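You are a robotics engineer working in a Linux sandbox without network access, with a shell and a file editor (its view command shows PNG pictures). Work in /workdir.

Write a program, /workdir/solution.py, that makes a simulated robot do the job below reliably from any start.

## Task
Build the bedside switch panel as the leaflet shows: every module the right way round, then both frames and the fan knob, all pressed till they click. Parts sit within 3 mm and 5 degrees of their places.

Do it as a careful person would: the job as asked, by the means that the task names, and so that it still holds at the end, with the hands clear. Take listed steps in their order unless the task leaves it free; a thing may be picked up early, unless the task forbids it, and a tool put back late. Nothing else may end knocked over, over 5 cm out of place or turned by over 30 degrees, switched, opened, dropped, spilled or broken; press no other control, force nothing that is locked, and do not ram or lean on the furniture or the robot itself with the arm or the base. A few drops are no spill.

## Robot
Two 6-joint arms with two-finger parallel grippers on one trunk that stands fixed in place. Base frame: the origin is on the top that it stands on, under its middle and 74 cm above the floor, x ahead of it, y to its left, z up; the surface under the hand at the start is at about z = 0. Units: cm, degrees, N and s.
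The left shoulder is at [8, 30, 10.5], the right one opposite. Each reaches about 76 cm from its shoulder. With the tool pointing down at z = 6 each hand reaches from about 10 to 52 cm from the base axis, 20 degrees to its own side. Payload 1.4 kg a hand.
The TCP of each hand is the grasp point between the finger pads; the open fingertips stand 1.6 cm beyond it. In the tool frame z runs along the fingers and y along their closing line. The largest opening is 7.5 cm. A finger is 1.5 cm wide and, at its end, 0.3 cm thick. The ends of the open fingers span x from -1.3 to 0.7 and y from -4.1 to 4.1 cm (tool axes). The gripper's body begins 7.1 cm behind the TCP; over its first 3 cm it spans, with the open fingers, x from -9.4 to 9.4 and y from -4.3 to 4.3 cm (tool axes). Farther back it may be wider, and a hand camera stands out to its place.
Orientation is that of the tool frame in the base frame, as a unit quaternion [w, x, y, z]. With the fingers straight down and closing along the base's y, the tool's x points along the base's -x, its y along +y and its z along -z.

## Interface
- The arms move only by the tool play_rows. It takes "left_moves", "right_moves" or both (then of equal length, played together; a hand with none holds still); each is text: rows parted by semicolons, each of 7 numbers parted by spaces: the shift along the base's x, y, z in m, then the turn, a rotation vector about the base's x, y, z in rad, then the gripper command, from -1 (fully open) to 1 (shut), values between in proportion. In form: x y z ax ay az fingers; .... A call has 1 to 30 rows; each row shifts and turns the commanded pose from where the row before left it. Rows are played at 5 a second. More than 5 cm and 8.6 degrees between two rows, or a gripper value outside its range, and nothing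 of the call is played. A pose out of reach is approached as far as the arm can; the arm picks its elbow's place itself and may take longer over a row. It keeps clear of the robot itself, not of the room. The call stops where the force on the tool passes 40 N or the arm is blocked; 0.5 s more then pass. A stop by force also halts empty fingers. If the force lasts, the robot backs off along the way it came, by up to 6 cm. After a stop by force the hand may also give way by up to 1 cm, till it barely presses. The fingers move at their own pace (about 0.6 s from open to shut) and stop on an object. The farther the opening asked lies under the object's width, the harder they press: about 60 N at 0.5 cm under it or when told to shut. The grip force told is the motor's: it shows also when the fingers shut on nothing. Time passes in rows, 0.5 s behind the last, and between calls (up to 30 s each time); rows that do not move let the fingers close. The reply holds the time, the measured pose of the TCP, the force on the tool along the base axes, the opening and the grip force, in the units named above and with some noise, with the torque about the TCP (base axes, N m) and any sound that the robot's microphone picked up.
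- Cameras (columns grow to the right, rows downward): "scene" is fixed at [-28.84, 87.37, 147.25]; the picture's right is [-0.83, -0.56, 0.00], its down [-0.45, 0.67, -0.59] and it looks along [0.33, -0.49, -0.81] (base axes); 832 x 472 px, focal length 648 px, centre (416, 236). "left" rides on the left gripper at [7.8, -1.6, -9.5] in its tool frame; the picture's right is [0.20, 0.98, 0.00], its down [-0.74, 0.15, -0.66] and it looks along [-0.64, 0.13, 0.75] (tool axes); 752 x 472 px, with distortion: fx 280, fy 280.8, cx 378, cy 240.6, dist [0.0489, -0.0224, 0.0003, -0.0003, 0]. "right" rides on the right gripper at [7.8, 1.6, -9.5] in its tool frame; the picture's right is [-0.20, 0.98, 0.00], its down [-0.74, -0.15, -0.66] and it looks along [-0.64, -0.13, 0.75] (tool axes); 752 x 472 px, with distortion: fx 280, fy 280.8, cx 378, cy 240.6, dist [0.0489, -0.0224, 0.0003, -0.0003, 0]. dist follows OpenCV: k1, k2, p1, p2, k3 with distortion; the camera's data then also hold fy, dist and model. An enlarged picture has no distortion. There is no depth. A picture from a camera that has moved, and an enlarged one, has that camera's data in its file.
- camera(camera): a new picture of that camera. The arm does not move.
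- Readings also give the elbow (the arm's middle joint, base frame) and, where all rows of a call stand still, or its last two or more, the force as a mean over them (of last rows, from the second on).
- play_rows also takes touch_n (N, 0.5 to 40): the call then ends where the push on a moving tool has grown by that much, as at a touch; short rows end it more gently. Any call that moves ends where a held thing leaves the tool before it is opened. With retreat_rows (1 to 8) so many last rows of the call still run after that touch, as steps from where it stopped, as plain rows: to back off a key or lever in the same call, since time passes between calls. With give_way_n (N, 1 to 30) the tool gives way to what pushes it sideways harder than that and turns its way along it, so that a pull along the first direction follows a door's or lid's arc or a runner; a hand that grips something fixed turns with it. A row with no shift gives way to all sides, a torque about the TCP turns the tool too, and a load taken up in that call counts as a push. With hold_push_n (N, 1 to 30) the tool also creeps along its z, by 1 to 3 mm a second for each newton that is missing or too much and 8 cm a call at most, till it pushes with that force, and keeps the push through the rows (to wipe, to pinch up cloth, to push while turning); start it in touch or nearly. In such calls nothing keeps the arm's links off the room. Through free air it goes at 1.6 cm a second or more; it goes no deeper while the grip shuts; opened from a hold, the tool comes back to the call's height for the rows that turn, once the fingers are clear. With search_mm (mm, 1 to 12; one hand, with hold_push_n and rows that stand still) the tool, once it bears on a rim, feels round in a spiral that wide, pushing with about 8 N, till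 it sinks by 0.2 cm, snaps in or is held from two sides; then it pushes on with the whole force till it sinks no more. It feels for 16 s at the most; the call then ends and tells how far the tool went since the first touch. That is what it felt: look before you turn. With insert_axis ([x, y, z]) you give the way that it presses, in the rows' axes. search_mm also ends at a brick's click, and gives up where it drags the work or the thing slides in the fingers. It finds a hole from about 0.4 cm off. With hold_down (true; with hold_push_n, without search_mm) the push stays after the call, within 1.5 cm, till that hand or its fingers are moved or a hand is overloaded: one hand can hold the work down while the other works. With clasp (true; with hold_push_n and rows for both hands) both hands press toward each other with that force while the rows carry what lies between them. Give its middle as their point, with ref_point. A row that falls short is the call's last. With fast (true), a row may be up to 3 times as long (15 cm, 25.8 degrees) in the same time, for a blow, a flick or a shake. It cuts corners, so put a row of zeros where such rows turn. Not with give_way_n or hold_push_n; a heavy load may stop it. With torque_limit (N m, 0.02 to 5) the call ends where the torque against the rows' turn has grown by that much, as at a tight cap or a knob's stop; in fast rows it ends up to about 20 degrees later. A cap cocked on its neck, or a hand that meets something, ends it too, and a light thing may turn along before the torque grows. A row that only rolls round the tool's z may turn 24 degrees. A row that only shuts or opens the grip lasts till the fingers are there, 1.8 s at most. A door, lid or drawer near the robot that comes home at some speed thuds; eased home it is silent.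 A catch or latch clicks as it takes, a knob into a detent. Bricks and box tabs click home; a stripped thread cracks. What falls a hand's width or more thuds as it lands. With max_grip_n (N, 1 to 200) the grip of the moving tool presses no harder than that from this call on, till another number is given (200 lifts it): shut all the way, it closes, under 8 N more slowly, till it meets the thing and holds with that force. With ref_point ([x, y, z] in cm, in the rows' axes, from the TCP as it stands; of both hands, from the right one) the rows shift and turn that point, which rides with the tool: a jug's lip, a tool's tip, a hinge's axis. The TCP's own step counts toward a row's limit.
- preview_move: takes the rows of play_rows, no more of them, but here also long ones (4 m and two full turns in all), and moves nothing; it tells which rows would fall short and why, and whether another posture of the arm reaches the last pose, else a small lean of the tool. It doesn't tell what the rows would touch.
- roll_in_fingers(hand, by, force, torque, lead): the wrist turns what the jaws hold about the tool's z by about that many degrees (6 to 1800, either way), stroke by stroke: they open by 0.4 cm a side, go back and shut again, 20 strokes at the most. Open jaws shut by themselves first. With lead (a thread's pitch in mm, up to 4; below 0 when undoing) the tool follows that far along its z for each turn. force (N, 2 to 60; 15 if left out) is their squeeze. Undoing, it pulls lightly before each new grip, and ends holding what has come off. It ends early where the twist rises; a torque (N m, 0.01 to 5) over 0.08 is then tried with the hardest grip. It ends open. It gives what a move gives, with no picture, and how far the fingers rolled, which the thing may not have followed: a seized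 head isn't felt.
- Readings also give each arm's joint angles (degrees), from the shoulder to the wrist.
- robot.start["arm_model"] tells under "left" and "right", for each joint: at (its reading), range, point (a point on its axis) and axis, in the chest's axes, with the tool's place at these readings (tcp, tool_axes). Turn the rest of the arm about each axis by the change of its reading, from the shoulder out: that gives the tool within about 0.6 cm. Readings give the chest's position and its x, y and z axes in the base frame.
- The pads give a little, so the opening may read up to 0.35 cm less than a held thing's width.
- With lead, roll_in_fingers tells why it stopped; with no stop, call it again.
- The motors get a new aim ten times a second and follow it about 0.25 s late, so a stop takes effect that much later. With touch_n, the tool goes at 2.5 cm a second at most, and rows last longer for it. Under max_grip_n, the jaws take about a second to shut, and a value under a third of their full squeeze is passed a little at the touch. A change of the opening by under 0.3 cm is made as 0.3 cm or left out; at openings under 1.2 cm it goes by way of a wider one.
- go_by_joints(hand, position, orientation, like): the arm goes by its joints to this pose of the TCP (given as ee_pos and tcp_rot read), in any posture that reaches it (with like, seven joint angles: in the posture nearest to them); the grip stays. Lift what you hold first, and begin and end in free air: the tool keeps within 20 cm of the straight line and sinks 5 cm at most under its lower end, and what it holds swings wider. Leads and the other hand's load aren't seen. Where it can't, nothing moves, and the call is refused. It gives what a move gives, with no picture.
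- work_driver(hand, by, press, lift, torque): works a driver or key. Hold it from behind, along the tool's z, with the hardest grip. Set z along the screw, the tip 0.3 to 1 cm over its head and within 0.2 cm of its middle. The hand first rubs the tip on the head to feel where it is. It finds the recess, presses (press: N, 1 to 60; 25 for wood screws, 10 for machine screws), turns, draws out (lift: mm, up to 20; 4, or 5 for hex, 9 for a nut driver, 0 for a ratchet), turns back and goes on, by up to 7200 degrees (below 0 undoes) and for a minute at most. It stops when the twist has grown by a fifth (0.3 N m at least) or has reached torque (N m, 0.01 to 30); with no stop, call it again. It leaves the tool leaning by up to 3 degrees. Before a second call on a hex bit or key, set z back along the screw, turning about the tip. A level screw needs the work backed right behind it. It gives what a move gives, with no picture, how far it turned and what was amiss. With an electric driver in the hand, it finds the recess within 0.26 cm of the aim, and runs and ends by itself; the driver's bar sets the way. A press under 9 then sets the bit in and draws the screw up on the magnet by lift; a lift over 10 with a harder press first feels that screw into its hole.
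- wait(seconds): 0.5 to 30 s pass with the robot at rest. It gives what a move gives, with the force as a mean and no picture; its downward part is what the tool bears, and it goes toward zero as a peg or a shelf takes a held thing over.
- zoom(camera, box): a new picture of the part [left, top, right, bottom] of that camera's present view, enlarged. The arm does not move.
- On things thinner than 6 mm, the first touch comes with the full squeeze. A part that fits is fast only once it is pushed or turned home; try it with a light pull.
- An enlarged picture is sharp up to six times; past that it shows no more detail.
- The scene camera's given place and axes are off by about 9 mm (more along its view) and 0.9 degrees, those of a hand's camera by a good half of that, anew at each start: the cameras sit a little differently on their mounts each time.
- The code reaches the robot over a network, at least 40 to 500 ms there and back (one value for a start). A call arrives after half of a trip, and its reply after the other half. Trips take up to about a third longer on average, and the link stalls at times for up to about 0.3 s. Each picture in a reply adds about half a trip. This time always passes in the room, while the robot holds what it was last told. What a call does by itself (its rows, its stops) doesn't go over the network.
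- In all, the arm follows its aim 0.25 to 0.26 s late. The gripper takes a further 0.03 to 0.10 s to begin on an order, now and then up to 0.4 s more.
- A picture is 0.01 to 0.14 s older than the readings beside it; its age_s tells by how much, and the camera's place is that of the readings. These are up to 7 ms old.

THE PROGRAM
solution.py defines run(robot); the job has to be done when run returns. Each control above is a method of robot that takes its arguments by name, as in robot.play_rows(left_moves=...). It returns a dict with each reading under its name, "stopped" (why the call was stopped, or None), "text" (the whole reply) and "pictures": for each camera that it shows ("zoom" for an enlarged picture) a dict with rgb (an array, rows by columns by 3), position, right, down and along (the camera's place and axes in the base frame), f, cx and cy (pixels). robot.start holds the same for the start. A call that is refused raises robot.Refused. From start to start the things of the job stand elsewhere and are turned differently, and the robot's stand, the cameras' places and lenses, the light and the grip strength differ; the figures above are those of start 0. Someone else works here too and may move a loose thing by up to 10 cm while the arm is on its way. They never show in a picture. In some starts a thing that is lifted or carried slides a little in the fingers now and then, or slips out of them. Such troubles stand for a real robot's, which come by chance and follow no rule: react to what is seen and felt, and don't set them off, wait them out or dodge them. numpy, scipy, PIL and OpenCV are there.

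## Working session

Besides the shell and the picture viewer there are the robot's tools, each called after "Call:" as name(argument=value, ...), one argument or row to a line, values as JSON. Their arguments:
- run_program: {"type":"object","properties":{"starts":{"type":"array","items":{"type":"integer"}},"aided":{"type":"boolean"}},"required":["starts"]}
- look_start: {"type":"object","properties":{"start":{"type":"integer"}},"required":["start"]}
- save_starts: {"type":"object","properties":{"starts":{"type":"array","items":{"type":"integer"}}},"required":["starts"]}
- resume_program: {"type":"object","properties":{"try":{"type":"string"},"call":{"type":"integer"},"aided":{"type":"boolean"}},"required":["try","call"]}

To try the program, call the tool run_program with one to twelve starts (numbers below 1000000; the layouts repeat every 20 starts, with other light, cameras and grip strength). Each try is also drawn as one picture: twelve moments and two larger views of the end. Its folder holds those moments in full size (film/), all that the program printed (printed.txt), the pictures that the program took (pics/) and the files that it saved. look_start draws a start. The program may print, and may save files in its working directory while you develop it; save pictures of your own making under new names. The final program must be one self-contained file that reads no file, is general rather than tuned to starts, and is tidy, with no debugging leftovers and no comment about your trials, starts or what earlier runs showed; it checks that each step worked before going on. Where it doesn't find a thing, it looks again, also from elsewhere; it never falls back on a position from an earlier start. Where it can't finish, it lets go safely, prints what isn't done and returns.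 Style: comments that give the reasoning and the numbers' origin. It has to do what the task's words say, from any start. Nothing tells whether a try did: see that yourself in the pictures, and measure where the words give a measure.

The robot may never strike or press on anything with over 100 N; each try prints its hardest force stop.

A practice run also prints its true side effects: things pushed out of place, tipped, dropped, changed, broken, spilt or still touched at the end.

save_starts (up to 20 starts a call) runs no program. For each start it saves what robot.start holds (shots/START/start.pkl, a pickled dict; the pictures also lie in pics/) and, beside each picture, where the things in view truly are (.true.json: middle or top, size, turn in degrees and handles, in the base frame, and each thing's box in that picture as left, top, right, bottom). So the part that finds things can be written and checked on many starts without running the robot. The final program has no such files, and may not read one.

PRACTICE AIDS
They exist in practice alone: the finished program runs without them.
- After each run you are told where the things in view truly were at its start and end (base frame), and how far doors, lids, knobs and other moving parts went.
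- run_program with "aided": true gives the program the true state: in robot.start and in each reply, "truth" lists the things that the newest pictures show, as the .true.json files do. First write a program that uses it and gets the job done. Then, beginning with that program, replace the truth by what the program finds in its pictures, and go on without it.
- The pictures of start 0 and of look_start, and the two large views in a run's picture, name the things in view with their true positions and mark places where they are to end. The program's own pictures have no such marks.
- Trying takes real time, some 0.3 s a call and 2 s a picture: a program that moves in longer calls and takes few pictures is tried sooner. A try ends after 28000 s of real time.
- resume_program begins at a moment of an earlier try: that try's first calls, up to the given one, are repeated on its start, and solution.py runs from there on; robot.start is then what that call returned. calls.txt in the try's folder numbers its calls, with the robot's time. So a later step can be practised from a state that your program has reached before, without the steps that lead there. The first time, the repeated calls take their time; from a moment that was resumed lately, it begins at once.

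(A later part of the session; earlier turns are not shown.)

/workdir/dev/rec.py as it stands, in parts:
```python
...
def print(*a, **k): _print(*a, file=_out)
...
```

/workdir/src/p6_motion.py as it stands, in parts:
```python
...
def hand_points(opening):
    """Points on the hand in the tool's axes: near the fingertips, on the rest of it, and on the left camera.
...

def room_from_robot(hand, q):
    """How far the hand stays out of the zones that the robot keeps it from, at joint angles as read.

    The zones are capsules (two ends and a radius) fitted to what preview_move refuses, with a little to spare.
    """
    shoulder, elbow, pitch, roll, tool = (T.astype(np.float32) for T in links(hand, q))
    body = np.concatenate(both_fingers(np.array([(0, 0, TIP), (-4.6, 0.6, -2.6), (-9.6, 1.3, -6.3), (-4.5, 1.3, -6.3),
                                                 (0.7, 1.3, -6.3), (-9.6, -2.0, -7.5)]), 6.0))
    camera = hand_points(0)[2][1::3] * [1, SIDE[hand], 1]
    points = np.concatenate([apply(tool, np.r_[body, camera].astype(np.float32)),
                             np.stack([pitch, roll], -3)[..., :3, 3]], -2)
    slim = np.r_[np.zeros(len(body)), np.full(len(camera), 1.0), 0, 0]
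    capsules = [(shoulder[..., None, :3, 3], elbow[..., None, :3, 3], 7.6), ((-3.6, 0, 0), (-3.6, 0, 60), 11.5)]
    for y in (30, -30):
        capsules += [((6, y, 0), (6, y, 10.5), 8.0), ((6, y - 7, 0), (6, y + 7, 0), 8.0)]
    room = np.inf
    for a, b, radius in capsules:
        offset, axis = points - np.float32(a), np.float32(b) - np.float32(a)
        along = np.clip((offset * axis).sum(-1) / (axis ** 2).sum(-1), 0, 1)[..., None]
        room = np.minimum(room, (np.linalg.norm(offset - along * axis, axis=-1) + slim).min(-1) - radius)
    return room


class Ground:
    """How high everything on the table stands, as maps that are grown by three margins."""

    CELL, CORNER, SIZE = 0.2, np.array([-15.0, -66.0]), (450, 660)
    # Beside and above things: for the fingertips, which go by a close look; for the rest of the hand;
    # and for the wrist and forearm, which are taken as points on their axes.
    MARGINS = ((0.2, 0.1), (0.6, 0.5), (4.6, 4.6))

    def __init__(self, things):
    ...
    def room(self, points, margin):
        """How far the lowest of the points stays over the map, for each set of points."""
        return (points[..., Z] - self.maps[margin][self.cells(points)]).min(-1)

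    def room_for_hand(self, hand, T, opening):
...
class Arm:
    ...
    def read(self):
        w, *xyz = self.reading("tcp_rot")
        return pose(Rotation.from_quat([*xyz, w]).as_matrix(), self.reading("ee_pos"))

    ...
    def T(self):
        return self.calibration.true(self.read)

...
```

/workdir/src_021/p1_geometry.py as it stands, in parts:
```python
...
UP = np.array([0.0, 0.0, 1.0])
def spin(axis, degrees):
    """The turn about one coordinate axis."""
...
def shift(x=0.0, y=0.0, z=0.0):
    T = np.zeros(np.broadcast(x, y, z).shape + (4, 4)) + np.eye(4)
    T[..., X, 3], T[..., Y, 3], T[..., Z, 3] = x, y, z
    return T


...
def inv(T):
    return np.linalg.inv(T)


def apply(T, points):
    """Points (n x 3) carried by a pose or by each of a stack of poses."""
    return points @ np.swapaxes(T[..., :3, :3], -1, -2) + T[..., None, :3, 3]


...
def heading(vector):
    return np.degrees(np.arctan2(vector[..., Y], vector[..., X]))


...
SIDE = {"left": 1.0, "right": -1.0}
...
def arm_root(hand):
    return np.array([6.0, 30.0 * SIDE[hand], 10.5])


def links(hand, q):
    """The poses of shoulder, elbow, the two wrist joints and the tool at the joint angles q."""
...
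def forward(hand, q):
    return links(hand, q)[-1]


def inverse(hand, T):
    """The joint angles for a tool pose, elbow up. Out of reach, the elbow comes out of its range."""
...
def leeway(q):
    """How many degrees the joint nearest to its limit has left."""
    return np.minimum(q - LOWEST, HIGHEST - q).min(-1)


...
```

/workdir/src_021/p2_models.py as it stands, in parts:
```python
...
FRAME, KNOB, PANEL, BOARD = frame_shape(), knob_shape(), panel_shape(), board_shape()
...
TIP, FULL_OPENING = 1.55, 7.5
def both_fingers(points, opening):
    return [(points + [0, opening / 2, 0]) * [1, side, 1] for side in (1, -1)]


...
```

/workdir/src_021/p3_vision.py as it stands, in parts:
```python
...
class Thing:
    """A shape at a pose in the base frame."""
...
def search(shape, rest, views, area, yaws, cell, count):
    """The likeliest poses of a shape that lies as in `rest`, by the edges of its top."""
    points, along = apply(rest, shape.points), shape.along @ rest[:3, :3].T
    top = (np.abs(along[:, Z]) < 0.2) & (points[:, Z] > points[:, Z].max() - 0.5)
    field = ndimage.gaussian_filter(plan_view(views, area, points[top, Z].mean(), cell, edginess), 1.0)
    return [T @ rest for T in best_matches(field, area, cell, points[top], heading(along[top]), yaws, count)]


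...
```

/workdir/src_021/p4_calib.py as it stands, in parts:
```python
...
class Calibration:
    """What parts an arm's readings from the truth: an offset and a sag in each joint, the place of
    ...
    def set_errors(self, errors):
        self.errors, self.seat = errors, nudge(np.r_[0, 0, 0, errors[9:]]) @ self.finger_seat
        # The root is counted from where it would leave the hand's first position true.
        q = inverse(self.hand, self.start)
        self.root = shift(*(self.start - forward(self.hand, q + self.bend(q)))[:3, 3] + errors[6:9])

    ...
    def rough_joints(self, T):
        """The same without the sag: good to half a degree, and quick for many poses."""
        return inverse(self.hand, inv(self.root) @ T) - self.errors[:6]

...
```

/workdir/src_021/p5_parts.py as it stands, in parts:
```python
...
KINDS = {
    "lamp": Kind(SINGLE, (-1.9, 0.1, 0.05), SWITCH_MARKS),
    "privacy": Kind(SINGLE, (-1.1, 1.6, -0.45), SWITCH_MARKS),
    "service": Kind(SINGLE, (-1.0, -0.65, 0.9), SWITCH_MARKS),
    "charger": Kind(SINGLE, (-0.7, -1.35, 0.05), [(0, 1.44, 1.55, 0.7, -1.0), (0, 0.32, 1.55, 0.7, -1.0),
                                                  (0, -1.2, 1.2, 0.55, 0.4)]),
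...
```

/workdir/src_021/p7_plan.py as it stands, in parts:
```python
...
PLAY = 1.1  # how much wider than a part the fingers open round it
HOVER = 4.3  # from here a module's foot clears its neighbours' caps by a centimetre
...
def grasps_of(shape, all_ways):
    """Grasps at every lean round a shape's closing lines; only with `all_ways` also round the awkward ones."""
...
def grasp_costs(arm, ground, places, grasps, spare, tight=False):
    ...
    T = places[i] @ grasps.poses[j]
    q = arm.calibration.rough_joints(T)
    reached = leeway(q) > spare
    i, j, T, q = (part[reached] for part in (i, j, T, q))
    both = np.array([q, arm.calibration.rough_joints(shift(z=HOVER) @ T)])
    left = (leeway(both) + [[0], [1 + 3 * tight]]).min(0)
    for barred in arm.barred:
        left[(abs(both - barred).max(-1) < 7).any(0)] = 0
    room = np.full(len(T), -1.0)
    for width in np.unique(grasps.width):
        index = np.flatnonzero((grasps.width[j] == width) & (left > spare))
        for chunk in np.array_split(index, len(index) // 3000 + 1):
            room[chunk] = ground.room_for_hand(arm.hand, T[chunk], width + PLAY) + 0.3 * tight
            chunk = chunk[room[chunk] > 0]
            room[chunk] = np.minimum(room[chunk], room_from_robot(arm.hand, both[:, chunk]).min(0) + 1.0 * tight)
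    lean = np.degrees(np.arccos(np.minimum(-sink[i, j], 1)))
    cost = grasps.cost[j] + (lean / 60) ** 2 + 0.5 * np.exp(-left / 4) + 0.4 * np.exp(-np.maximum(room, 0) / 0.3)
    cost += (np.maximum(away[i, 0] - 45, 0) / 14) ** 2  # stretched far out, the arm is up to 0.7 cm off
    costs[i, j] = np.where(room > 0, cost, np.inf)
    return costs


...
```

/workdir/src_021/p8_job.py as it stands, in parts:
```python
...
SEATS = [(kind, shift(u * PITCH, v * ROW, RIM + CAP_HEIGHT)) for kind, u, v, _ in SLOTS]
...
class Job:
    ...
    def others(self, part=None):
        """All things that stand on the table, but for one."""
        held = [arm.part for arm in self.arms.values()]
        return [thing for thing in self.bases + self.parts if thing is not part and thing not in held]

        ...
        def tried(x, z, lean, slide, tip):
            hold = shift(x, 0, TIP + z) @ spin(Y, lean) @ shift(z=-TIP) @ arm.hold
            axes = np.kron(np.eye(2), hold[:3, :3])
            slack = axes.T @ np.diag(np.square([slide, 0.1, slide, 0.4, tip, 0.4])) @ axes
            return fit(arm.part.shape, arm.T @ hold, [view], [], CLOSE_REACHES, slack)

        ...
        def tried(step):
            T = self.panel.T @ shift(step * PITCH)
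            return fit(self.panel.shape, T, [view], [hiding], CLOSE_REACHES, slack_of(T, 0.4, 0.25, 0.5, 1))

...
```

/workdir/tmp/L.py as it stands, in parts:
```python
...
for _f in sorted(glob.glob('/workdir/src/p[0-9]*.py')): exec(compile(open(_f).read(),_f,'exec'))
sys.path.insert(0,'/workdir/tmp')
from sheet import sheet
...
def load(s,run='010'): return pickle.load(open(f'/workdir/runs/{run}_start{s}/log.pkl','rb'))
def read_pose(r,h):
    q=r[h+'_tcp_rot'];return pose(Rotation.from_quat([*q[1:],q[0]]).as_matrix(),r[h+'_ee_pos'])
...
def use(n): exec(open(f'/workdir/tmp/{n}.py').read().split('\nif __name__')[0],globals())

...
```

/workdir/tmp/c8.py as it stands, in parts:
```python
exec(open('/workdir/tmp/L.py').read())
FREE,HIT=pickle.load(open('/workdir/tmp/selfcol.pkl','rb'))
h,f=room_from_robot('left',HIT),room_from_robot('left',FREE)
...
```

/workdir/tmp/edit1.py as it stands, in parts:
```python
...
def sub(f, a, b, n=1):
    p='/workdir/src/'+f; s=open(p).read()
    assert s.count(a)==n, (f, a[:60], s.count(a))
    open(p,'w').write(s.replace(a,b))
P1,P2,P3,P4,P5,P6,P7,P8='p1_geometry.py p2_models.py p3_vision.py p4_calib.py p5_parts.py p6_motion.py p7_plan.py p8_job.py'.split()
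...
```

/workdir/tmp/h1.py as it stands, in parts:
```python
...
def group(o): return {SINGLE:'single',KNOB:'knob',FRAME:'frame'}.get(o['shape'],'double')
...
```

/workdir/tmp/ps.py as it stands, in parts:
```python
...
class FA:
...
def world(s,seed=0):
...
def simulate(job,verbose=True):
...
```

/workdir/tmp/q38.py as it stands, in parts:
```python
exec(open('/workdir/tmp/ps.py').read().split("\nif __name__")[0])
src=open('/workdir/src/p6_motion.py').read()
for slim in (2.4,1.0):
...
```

```bash
cd /workdir/tmp; export OMP_NUM_THREADS=1; cat > q39.py <<'E'
import sys,re; sys.path.insert(0,'/workdir/tmp')
from L import *
data=[]
for f in glob.glob('/workdir/runs/*/prev.pkl'):
    out,_=pickle.load(open(f,'rb'))
    for h,qs,text,r in out:
        m=re.search(r"row (\d+)[^;]{0,60}would meet the robot",text)
        m0=re.search(r"row (\d+)",text)
        if m: k=int(m.group(1)); data.append((h,qs[k],1,0)); data+=[(h,q,0,0) for q in qs[1:k]]
        elif not m0 and 'REFUSED' not in text: data+=[(h,q,0,0) for q in qs[1:]]
for run in sorted(glob.glob('/workdir/runs/0[12]*_start*/log.pkl')):
    if int(run.split('/')[-2][:3])<16: continue
    D=pickle.load(open(run,'rb'))
    for e in D['log']:
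        if e['name']!='play_rows': continue
        r=e['reply'];h='left' if 'left_moves' in e['kw'] else 'right'
        bad=any('meet the robot' in str(v) for k,v in r.items() if 'out of reach' in k)
        data.append((h,inverse(h,read_pose(r,h)),int(bad),1))
pickle.dump(data,open('selfcol.pkl','wb'))
E
python3 q39.py; cat > q40.py <<'E'
import sys,re; sys.path.insert(0,'/workdir/tmp')
from L import *
import matplotlib; matplotlib.use('Agg'); import matplotlib.pyplot as plt
E
python3 -c "import matplotlib" ; cat > q40.py <<'E'
import sys,re; sys.path.insert(0,'/workdir/tmp')
from L import *
data=pickle.load(open('selfcol.pkl','rb'))
src=open('/workdir/src/p6_motion.py').read()
exec(src.replace('np.full(len(camera), 1.0)','np.full(len(camera), 100)').replace('def room_from_robot','def room_nocam'))
exec(src)
rows=[]
for h in SIDE:
    d=[x for x in data if x[0]==h]; q=np.array([x[1] for x in d]); bad=np.array([x[2] for x in d]); real=np.array([x[3] for x in d])
    sh,el,pi,ro,to=links(h,q); c=apply(to,np.array([[8.9,-1.6*SIDE[h],-10.9]]))
    loc=apply(inv(sh),c)[:,0]; loc[:,1]*=SIDE[h]
    w=(c[:,0]-arm_root(h)); w=apply(spin(Z,-q[:,0]),w[:,None])[:,0]; w[:,1]*=SIDE[h]
    rows.append(np.c_[loc,w,bad,real,room_nocam(h,q),room_from_robot(h,q),q[:,1]])
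R=np.concatenate(rows); R=R[(R[:,8]>0.3)&(R[:,9]<0.8)]
im=np.full((700,1400,3),255,'u1')
for k,(a,b) in enumerate(((0,2),(3,5))):
  for r in sorted(R,key=lambda r:r[6]*2+r[7]):
    x=np.hypot(r[a],r[a+1]); p=(int(50+k*700+x*40),int(450-r[b]*25))
    cv2.circle(im,p,4 if r[6] or r[7] else 1,[(120,120,120),(0,160,0),(0,0,255),(255,0,255)][int(r[6]*2+r[7])],-1)
  for g in range(0,16,2): cv2.putText(im,str(g),(50+k*700+g*40,690),0,.5,(0,0,0))
  for g in range(-8,18,2): cv2.putText(im,str(g),(10+k*700,450-g*25),0,.5,(0,0,0))
cv2.imwrite('a.png',im)
print(R[(R[:,7]==1)&(R[:,9]<0)].round(1)[::3])
E
python3 q40.py
```

```text
[[  6.8   2.7   3.3   8.4   2.7   4.    0.    1.    2.1  -0.2  -6. ]
 [  1.4   1.   -7.3   8.3   1.   -3.9   0.    1.    5.7  -0.3 -47.5]
 [ -1.2   1.  -10.3   8.3   1.   -8.2   0.    1.    3.   -0.2 -43.8]
 [  4.1   1.8  -5.4   8.5   1.8  -1.7   0.    1.    6.5  -0.2 -37.4]
 [  6.9   2.7   1.8   8.6   2.7   2.6   0.    1.    1.5  -0.1  -7. ]
 [ 20.9  -5.5  16.6  28.3  -5.5   4.7   0.    1.    3.   -0.4  28.2]
 [ 19.2  -5.4  19.2  27.9  -5.4   8.1   0.    1.    2.7  -0.2  27.6]
 [  1.8   1.1  -6.9   8.3   1.1  -3.4   0.    1.    5.8  -0.5 -47.3]
 [  0.8   1.   -7.4   8.1   1.   -4.3   0.    1.    5.2  -0.4 -48.2]
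 [ 18.   -3.5 -11.   21.2  -3.5  -8.6   0.    1.    1.4  -0.8  -7.3]
 [  7.1   1.6   1.3   8.8   1.6   2.4   0.    1.    0.9  -0.4  -9.1]
 [  7.   -0.6   5.8   8.5  -0.6   6.4   0.    1.    7.9  -0.8  -5.2]
 [  6.8  -2.6   3.7   8.2  -2.6   4.6   0.    1.    6.7  -0.5  -8. ]
 [  7.    1.    3.4   8.7   1.    3.9   0.    1.    6.7  -0.7  -4.6]
 [  7.6   0.9   6.3   8.7   0.9   7.2   0.    1.    6.9  -0.2  -7.2]
 [  7.2  -0.5   2.6   8.7  -0.5   3.8   0.    1.    8.   -0.6 -10. ]
 [  7.4  -2.3   8.2   7.5  -2.3   9.6   0.    1.    8.   -0.1 -12.5]
 [  3.5   1.9  -5.3   8.3   1.9  -1.1   1.    1.    5.2  -0.4 -46.7]
 [  3.3   1.9  -5.4   8.2   1.9  -1.3   1.    1.    5.1  -0.5 -47. ]
 [  3.3   1.9  -5.4   8.2   1.9  -1.3   1.    1.    5.1  -0.5 -47.1]
 [  3.3   1.9  -5.4   8.2   1.9  -1.3   1.    1.    5.1  -0.5 -47. ]
 [  3.3   1.9  -5.4   8.2   1.9  -1.3   1.    1.    5.1  -0.5 -46.9]
 [  3.3   1.9  -5.4   8.2   1.9  -1.3   1.    1.    5.1  -0.5 -46.9]
 [ 24.9  -4.2  -5.2  27.1  -4.2  -4.2   0.    1.    3.   -1.1  -2.2]
 [ 24.8  -4.1  -7.8  26.7  -4.1  -7.9   0.    1.    3.4  -0.7   0.3]
 [  3.7  -2.5  -4.8   7.9  -2.5  -1.1   1.    1.    7.4  -0.7 -41.9]]Traceback (most recent call last):
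  File "<string>", line 1, in <module>
    import matplotlib
ModuleNotFoundError: No module named 'matplotlib'
```

View /workdir/tmp/a.png

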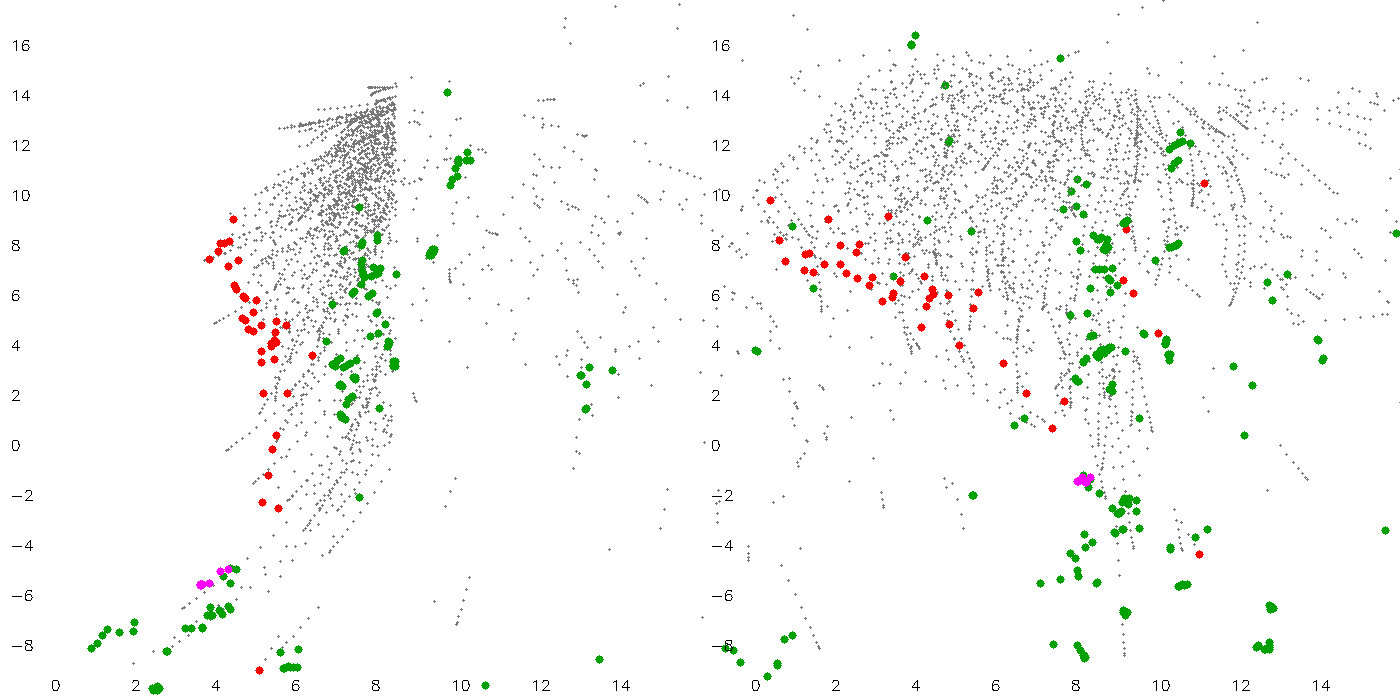

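```bash
cd /workdir/tmp; export OMP_NUM_THREADS=1; cat > edit7.py <<'E'
from edit1 import *
sub(P6,'''    camera = hand_points(0)[2][1::3] * [1, SIDE[hand], 1]
    points = np.concatenate([apply(tool, np.r_[body, camera].astype(np.float32)),
                             np.stack([pitch, roll], -3)[..., :3, 3]], -2)
    slim = np.r_[np.zeros(len(body)), np.full(len(camera), 1.0), 0, 0]
    capsules = [(shoulder[..., None, :3, 3], elbow[..., None, :3, 3], 7.6), ((-3.6, 0, 0), (-3.6, 0, 60), 11.5)]
''','''    camera = [(8.9, -1.6 * SIDE[hand], -10.9)]
    points = np.concatenate([apply(tool, np.r_[body, camera].astype(np.float32)),
                             np.stack([pitch, roll], -3)[..., :3, 3]], -2)
    slim = np.r_[np.zeros(len(body)), 1.6, 0, 0]  # the camera is let that much nearer
    capsules = [(apply(shoulder, -2 * UP[None]), elbow[..., None, :3, 3], 7.6), ((-3.6, 0, 0), (-3.6, 0, 60), 11.5)]
''')
E
python3 edit7.py; cat > q41.py <<'E'
import sys,re; sys.path.insert(0,'/workdir/tmp')
from L import *
data=pickle.load(open('selfcol.pkl','rb'))
for src in (open('/workdir/src_021/p6_motion.py').read(),open('/workdir/src/p6_motion.py').read()):
    exec(src);R=[]
    for h in SIDE:
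        d=[x for x in data if x[0]==h]; q=np.array([x[1] for x in d]); R.append(np.c_[room_from_robot(h,q),[x[2:] for x in d]])
    R=np.concatenate(R)
    for real in (0,1):
        ok=R[(R[:,1]==0)&(R[:,2]==real),0];bad=R[(R[:,1]==1)&(R[:,2]==real),0]
        print(real,(ok<0).sum(),len(ok),'bad',np.sort(bad)[::-1][:8].round(1),'ok low',np.sort(ok)[:6].round(1))
E
python3 q41.py;  (timeout 560 python3 ps.py 1 0 1 2 3 4 5 6 7 8 9 > ps_a.txt 2>&1 &  timeout 560 python3 ps.py 1 10 11 12 13 14 15 16 17 18 19 > ps_b.txt 2>&1; wait); cat ps_a.txt ps_b.txt | cut -c1-200 | tr '\n' ';'
```

```text
0 2859 27430 bad [ 1.   0.5  0.3  0.1 -0.1 -0.1 -0.1 -0.1] ok low [-9.5 -9.4 -9.3 -8.9 -8.7 -8.7]
1 25 32879 bad [1.  1.  1.  1.  0.9 0.9 0.9 0.9] ok low [-1.2 -1.1 -1.1 -1.1 -1.1 -1. ]
0 3116 27430 bad [ 1.2  0.5  0.5  0.1 -0.1 -0.1 -0.3 -0.3] ok low [-9.5 -9.4 -9.3 -8.9 -8.7 -8.7]
1 56 32879 bad [ 0.8 -0.8 -0.8 -0.8 -0.8 -0.8 -0.9 -0.9] ok low [-2.4 -2.3 -2.1 -2.  -1.9 -1.8]
0 13 24 34s ;1 13 22 33s ;2 13 19 20s ;3 13 23 35s ;4 12 16 15s lam:none;5 12 16 12s lam:none;6 13 18 20s ;7 13 20 29s ;8 12 18 17s lam:none;9 13 21 29s ;10 13 20 28s ;11 12 17 12s lam:none;12 13 23 35s ;13 11 17 9s cha:none lam:none kno:FAIL[ 13. -24.   2.]t0;14 12 16 14s lam:none;15 13 23 30s ;16 13 16 8s ;17 12 20 16s lam:none;18 12 23 32s lam:none;19 12 20 24s pri:none;
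```

```bash
cd /workdir/tmp; export OMP_NUM_THREADS=1; cat > q38.py <<'E'
exec(open('/workdir/tmp/ps.py').read().split("\nif __name__")[0])
for nm,src in (('old',open('/workdir/src_021/p6_motion.py').read()),('new',open('/workdir/src/p6_motion.py').read())):
    exec(src)
    for seed in range(6):
        job=world(13,seed); n,fail,out=simulate(job); print(nm,seed,[o for o in out if o.startswith(('ser','kno')) or 'FAIL' in o])
E
python3 q38.py; grep -h "STEP.*knob" ../runs/0[12][0189]_start13/dev.txt; cat > q42.py <<'E'
import sys,re; sys.path.insert(0,'/workdir/tmp')
from L import *
data=pickle.load(open('selfcol.pkl','rb'))
for h in SIDE:
    d=[x for x in data if x[0]==h and x[3] and not x[2]]; q=np.array([x[1] for x in d]); r=room_from_robot(h,q)
    for k in np.argsort(r)[:10:2]: print(h,r[k].round(1),q[k].round(),forward(h,q[k])[:3,3].round(1))
E
python3 q42.py
```

```text
old 0 ['ser:r(-30,-30)*r(0,0)p5', 'kno:r(-15,-15)p-10']
old 1 ['ser:r(-40,-40)*r(0,0)p0', 'kno:FAIL[ 13. -24.   2.]t0']
old 2 ['ser:r(-30,-30)*r(0,0)p5', 'kno:r(-15,-15)p-10']
old 3 ['ser:r(-30,-30)*r(0,0)p5', 'kno:r(-15,-15)p-10']
old 4 ['ser:r(-35,-35)*r(0,0)p0', 'kno:FAIL[ 13. -24.   2.]t0']
old 5 ['ser:r(-35,-35)*r(0,0)p0', 'kno:r(-20,-20)p-10']
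new 0 ['ser:r(-25,-25)*r(0,0)p5', 'kno:FAIL[ 13. -24.   2.]t0']
new 1 ['ser:r(-35,-35)*r(0,0)p0', 'kno:FAIL[ 13. -24.   2.]t0']
new 2 ['ser:r(-30,-30)*r(0,0)p5', 'kno:FAIL[ 13. -24.   2.]t0']
new 3 ['ser:r(-25,-25)*r(0,0)p5', 'kno:FAIL[ 13. -24.   2.]t0']
new 4 ['ser:r(-40,-40)*r(0,0)p0', 'kno:FAIL[ 13. -24.   2.]t0']
new 5 ['ser:r(-30,-30)*r(0,0)p0', 'kno:FAIL[ 13. -24.   2.]t0']
STEP #369 t634 knob (knob) right IN -10 -10 w2.8 sure [ 13.15 -23.86   1.49] [22.5  -9.85  7.1 ] c0.7
STEP #802 t1490 knob (knob) right IN -11 -10 w2.8 ? [ 13.24 -23.71   1.66] [20.69 -9.68  7.1 ] c0.8
left -0.7 [-46. -39.  60.  34. -20.  24.] [17.8 12.2  6.3]
left -0.6 [-41. -48.  68.  27. -26.  24.] [17.7 12.4  5.9]
left -0.5 [ 18. -15.  57.  68. -42. -65.] [19.4 19.4  8.7]
left -0.4 [-40. -48.  68.  26. -27.  25.] [17.9 12.4  5.9]
left -0.4 [-46. -37.  60.  32. -19.  24.] [18.  12.1  5.9]
right -2.4 [ 20. -17.  44.  78.   5.  22.] [ 13.3 -24.1   8. ]
right -2.1 [ 21. -17.  46.  75.   5.  19.] [ 13.1 -24.4   7.1]
right -1.9 [ 20. -17.  43.  77.   4.  19.] [ 13.8 -24.3   8. ]
right -1.4 [ 20. -13.  51.  67.   5.  22.] [ 13.3 -24.1   4. ]
right -1.3 [ 21. -14.  52.  66.   5.  19.] [ 13.4 -24.2   3.6]
```

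```bash
cd /workdir/tmp; export OMP_NUM_THREADS=1; cat > edit8.py <<'E'
from edit1 import *
s=open('/workdir/src/'+P6).read()
a=s.index('    shoulder, elbow, pitch, roll, tool = (T.astype'); b=s.index('class Ground:')
s=s[:a]+'''    def room(points, a, b, radius):
        offset, axis = points - np.float32(a), np.float32(b) - np.float32(a)
        along = np.clip((offset * axis).sum(-1) / (axis ** 2).sum(-1), 0, 1)[..., None]
        return np.linalg.norm(offset - along * axis, axis=-1).min(-1) - radius

    shoulder, elbow, pitch, roll, tool = (T.astype(np.float32) for T in links(hand, q))
    body = np.concatenate(both_fingers(np.array([(0, 0, TIP), (-4.6, 0.6, -2.6), (-9.6, 1.3, -6.3), (-4.5, 1.3, -6.3),
                                                 (0.7, 1.3, -6.3), (-9.6, -2.0, -7.5)]), 6.0))
    body = np.concatenate([apply(tool, np.float32(body)), np.stack([pitch, roll], -3)[..., :3, 3]], -2)
    camera = apply(tool, np.float32([(8.9, -1.6 * SIDE[hand], -10.9)]))
    shoulder, behind, elbow = shoulder[..., None, :3, 3], apply(shoulder, -2 * UP[None]), elbow[..., None, :3, 3]
    rooms = [room(body, shoulder, elbow, 7.6), room(camera, behind, elbow, 6.0)]
    stand = [((-3.6, 0, 0), (-3.6, 0, 60), 11.5)]
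    for y in (30, -30):
        stand += [((6, y, 0), (6, y, 10.5), 8.0), ((6, y - 7, 0), (6, y + 7, 0), 8.0)]
    for capsule in stand:
        rooms += [room(body, *capsule), room(camera, *capsule) + 1.6]  # the camera is let nearer
    return np.min(rooms, axis=0)


'''+s[b:]
open('/workdir/src/'+P6,'w').write(s)
E
python3 edit8.py; python3 q41.py | tail -2; cat > q43.py <<'E'
exec(open('/workdir/tmp/ps.py').read().split("\nif __name__")[0])
for seed in (0,1,4):
    job=world(13,seed); part=[p for p in job.parts if p.kind=='knob'][0]; job.parts=[part]; arm=job.arms['right']; ground=Ground(job.others(part))
    g=grasps_of(KNOB,True); T=part.T@g.poses; T=T[T[:,2,2]<-0.5]
    q=arm.calibration.rough_joints(T); q2=arm.calibration.rough_joints(shift(z=HOVER)@T)
    lee=np.minimum(leeway(q),leeway(q2)); ok=lee>-3; T,q,q2,lee=T[ok],q[ok],q2[ok],lee[ok]
    rg=ground.room_for_hand('right',T,2.8+PLAY); r1=room_from_robot('right',q); r2=room_from_robot('right',q2)
    print(seed,arm.calibration.errors.round(1),len(T),(rg>-.3).sum())
    for k in np.argsort(-np.minimum(np.minimum(r1,r2),np.minimum(lee,np.where(rg>-.3,9,-9))))[:5]:
        print('   lean %.0f yaw %.0f'%(np.degrees(np.arctan2(-T[k,2,0],-T[k,2,2])),heading(-T[k,:3,0])),'lee %.0f ground %.1f robot %.1f %.1f'%(lee[k],rg[k],r1[k],r2[k]),q[k].round())
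E
python3 q43.py
```

```text
0 2817 27430 bad [ 1.2  0.5  0.5  0.1 -0.1 -0.1 -0.1 -0.2] ok low [-9.5 -9.4 -9.3 -8.9 -8.7 -8.7]
1 36 32879 bad [ 0.8 -0.8 -0.8 -0.8 -0.8 -0.8 -0.9 -0.9] ok low [-1.2 -1.1 -1.1 -1.1 -1.1 -1. ]
0 [ 0.3 -0.4 -0.5 -3.6 -1.3  2.1 -0.   0.  -0.1  0.2  0.1  0.2] 370 39
   lean -25 yaw 1 lee 7 ground 0.4 robot -0.6 -0.7 [17.  3. 45. 70.  8. 13.]
   lean -35 yaw 1 lee 4 ground 0.3 robot -0.5 -0.7 [16. 14. 41. 74. 10. 10.]
   lean -30 yaw 1 lee 6 ground 0.3 robot -0.6 -0.7 [16.  9. 43. 72.  9. 11.]
   lean -20 yaw 1 lee 9 ground 0.4 robot -0.7 -0.6 [18. -2. 48. 68.  7. 14.]
   lean -15 yaw 1 lee 10 ground 0.5 robot -0.8 -0.6 [19. -8. 50. 67.  6. 16.]
1 [-0.7 -0.2 -0.3  3.7  2.8 -0.6  0.   0.  -0.2  0.3  0.3  0.1] 372 39
   lean -20 yaw 1 lee 14 ground 0.4 robot -1.1 -0.4 [ 24. -10.  53.  63.   5.  22.]
   lean -25 yaw 1 lee 13 ground 0.4 robot -1.2 -0.4 [22. -4. 51. 64.  6. 20.]
   lean -15 yaw 1 lee 14 ground 0.5 robot -1.2 -0.8 [ 26. -16.  55.  62.   3.  24.]
   lean -10 yaw 16 lee 15 ground 0.3 robot -1.2 -0.1 [ 35. -20.  55.  61.   0.  19.]
   lean -30 yaw 1 lee 12 ground 0.3 robot -1.3 -0.6 [21.  2. 49. 65.  7. 18.]
4 [ 0.   0.  -0.2  1.6  0.8 -2.2  0.  -0.1 -0.   0.2 -0.3  0.2] 372 39
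   lean -15 yaw 1 lee 14 ground 0.5 robot -1.1 -0.8 [ 23. -14.  54.  62.   5.  24.]
   lean -20 yaw 1 lee 13 ground 0.4 robot -1.2 -0.4 [21. -8. 52. 63.  6. 22.]
   lean -25 yaw 1 lee 12 ground 0.4 robot -1.2 -0.5 [20. -2. 50. 64.  7. 20.]
   lean -10 yaw 16 lee 15 ground 0.3 robot -1.3 -0.2 [ 32. -18.  55.  61.   2.  18.]
   lean -30 yaw 1 lee 11 ground 0.3 robot -1.3 -0.5 [19.  4. 48. 66.  8. 18.]
```

```bash
cd /workdir/tmp; export OMP_NUM_THREADS=1; cat > edit9.py <<'E'
from edit1 import *
sub(P7,'''    room = np.full(len(T), -1.0)
''','''    room, free = np.full((2, len(T)), -9.0)
''')
sub(P7,'''            room[chunk] = np.minimum(room[chunk], room_from_robot(arm.hand, both[:, chunk]).min(0) + 1.0 * tight)
''','''            free[chunk] = room_from_robot(arm.hand, both[:, chunk]).min(0)
    # The robot keeps clear of itself in any case, so its zones can safely be tried.
    room = np.minimum(room, free + 2.5 * tight)
''')
sub(P7,'''    cost += (np.maximum(away[i, 0] - 45, 0) / 14) ** 2  # stretched far out, the arm is up to 0.7 cm off
''','''    cost += (np.maximum(away[i, 0] - 45, 0) / 14) ** 2  # stretched far out, the arm is up to 0.7 cm off
    cost += np.maximum(-free, 0)
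''')
E
python3 edit9.py; cat st.py | head -20; cat > pc.py <<'E'
# planner on the real first surveys, with the calibrations of other runs: pc.py seeds layouts...
exec(open('/workdir/tmp/ps.py').read().split("\nif __name__")[0])
F='/workdir/tmp/firsts.pkl'
if not os.path.exists(F):
    out={}
    for f in sorted(glob.glob('/workdir/runs/0[12]*_start*/log.pkl')):
        name=f.split('/')[-2]
        if int(name[:3])<19 and int(name[:3])!=18: continue
        S=pickle.load(open(f,'rb')).get('states')
        if S: out[name]=S[min(S)]
    pickle.dump(out,open(F,'wb'))
FIRST=pickle.load(open(F,'rb'))
def mkjob(S,C):
    job=Job.__new__(Job);job.arms={};job.fitted=[];job.refuted=[];job.open_seats=list(SEATS)
    for h in SIDE:
        start,told,seat,errors,*_=C['cal'][h];c=Calibration(h,start,told);c.finger_seat=seat;c.set_errors(errors);job.arms[h]=FA(h,c)
    job.panel=Thing(PANEL,S['panel'],'panel');job.boards={h:Thing(BOARD,T,'board') for h,T in S['boards'].items()}
    job.parts=[Thing(KINDS[k].shape,T,k) for k,T,_ in S['parts']]
    return job
if __name__=='__main__':
    names=list(FIRST)
    for seed in map(int,sys.argv[1].split(',')):
        for lay_ in map(int,sys.argv[2:]):
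            rng=np.random.default_rng(seed*100+lay_)
            mine=[n for n in names if int(n.split('start')[1])%20==lay_];a=mine[rng.integers(len(mine))];b=names[rng.integers(len(names))]
            job=mkjob(FIRST[a],FIRST[b]);k=len(job.parts)
            for p in job.parts:
                if not KINDS[p.kind].marks: continue
                if p.T[2,2]<.5 and rng.random()<.5: p.T=p.T@spin(Z,180)
            n,fail,out=simulate(job)
            print(seed,a,b,k,n,' '.join(out) if os.environ.get('V') else ' '.join(o for o in out if 'FAIL' in o or '[' in o or 'LOOP' in o or 'none' in o),flush=True)
E
python3 -c "
exec(open('pc.py').read().split('\nif __name__')[0].replace('\"\\\\nif __name__\"','chr(10)+\"if __\"+\"name__\"'))
" 2>&1 | tail -3; python3 pc.py 0,1,2 13
(nohup python3 pc.py 0,1,2,3,4 0 1 2 3 4 5 6 7 8 9 > pc_a.txt 2>&1 &  nohup python3 pc.py 0,1,2,3,4 10 11 12 13 14 15 16 17 18 19 > pc_b.txt 2>&1 &) ; sleep 5
```

```text
# planner on a logged survey state: st.py RUN:call:kind ...
exec(open('/workdir/tmp/ps.py').read().split("\nif __name__")[0])
def state_job(run,n):
    D=pickle.load(open(f'/workdir/runs/{run}/log.pkl','rb'))
    S=D['states'][max(k for k in D['states'] if k<=n)]
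    e=[e for e in D['log'] if e.get('tag')=='survey' and e['n']<=n][-1]
    job=Job.__new__(Job);job.arms={};job.refuted=[]
    for h in SIDE:
        start,told,seat,errors,*_=S['cal'][h];c=Calibration(h,start,told);c.finger_seat=seat;c.set_errors(errors);job.arms[h]=FA(h,c)
    job.fitted=[(KINDS[k].shape,s) for k,s in SEATS[:e['fitted']]];job.open_seats=SEATS[e['fitted']:]
    job.panel=Thing(panel_shape(job.fitted),e['things'][-1][1],'panel');job.boards={h:Thing(BOARD,T,'board') for h,T in S['boards'].items()}
    job.parts=[Thing(KINDS[k].shape,T,k) for k,T in e['things'][:-1]]
    return job
ln=lambda T:np.degrees(np.arctan2(-T[2,0],-T[2,2]))
def chain(job):
    kind,seat=job.open_seats[0];txt=kind+': '
    for it in range(8):
        part,st=job.next_step(kind,seat)
        if st is None: return txt+'FAIL'
        txt+='%s%s(%d,%d) w%.1f t%.0f %s c%.1f; '%('[%s]'%part.kind[:3] if part.kind!=kind else '',st.arm.hand[0],round(ln(part.T@st.grasp)),round(ln(st.place@st.grasp)),st.width,np.degrees(np.arccos(min(1,st.place[2,2]))),st.place[:2,3].round(),st.cost);part.T=st.place
0 020_start13 021_start27 13 21 
1 018_start13 018_start13 13 21 
2 018_start13 020_start2 13 21 
```

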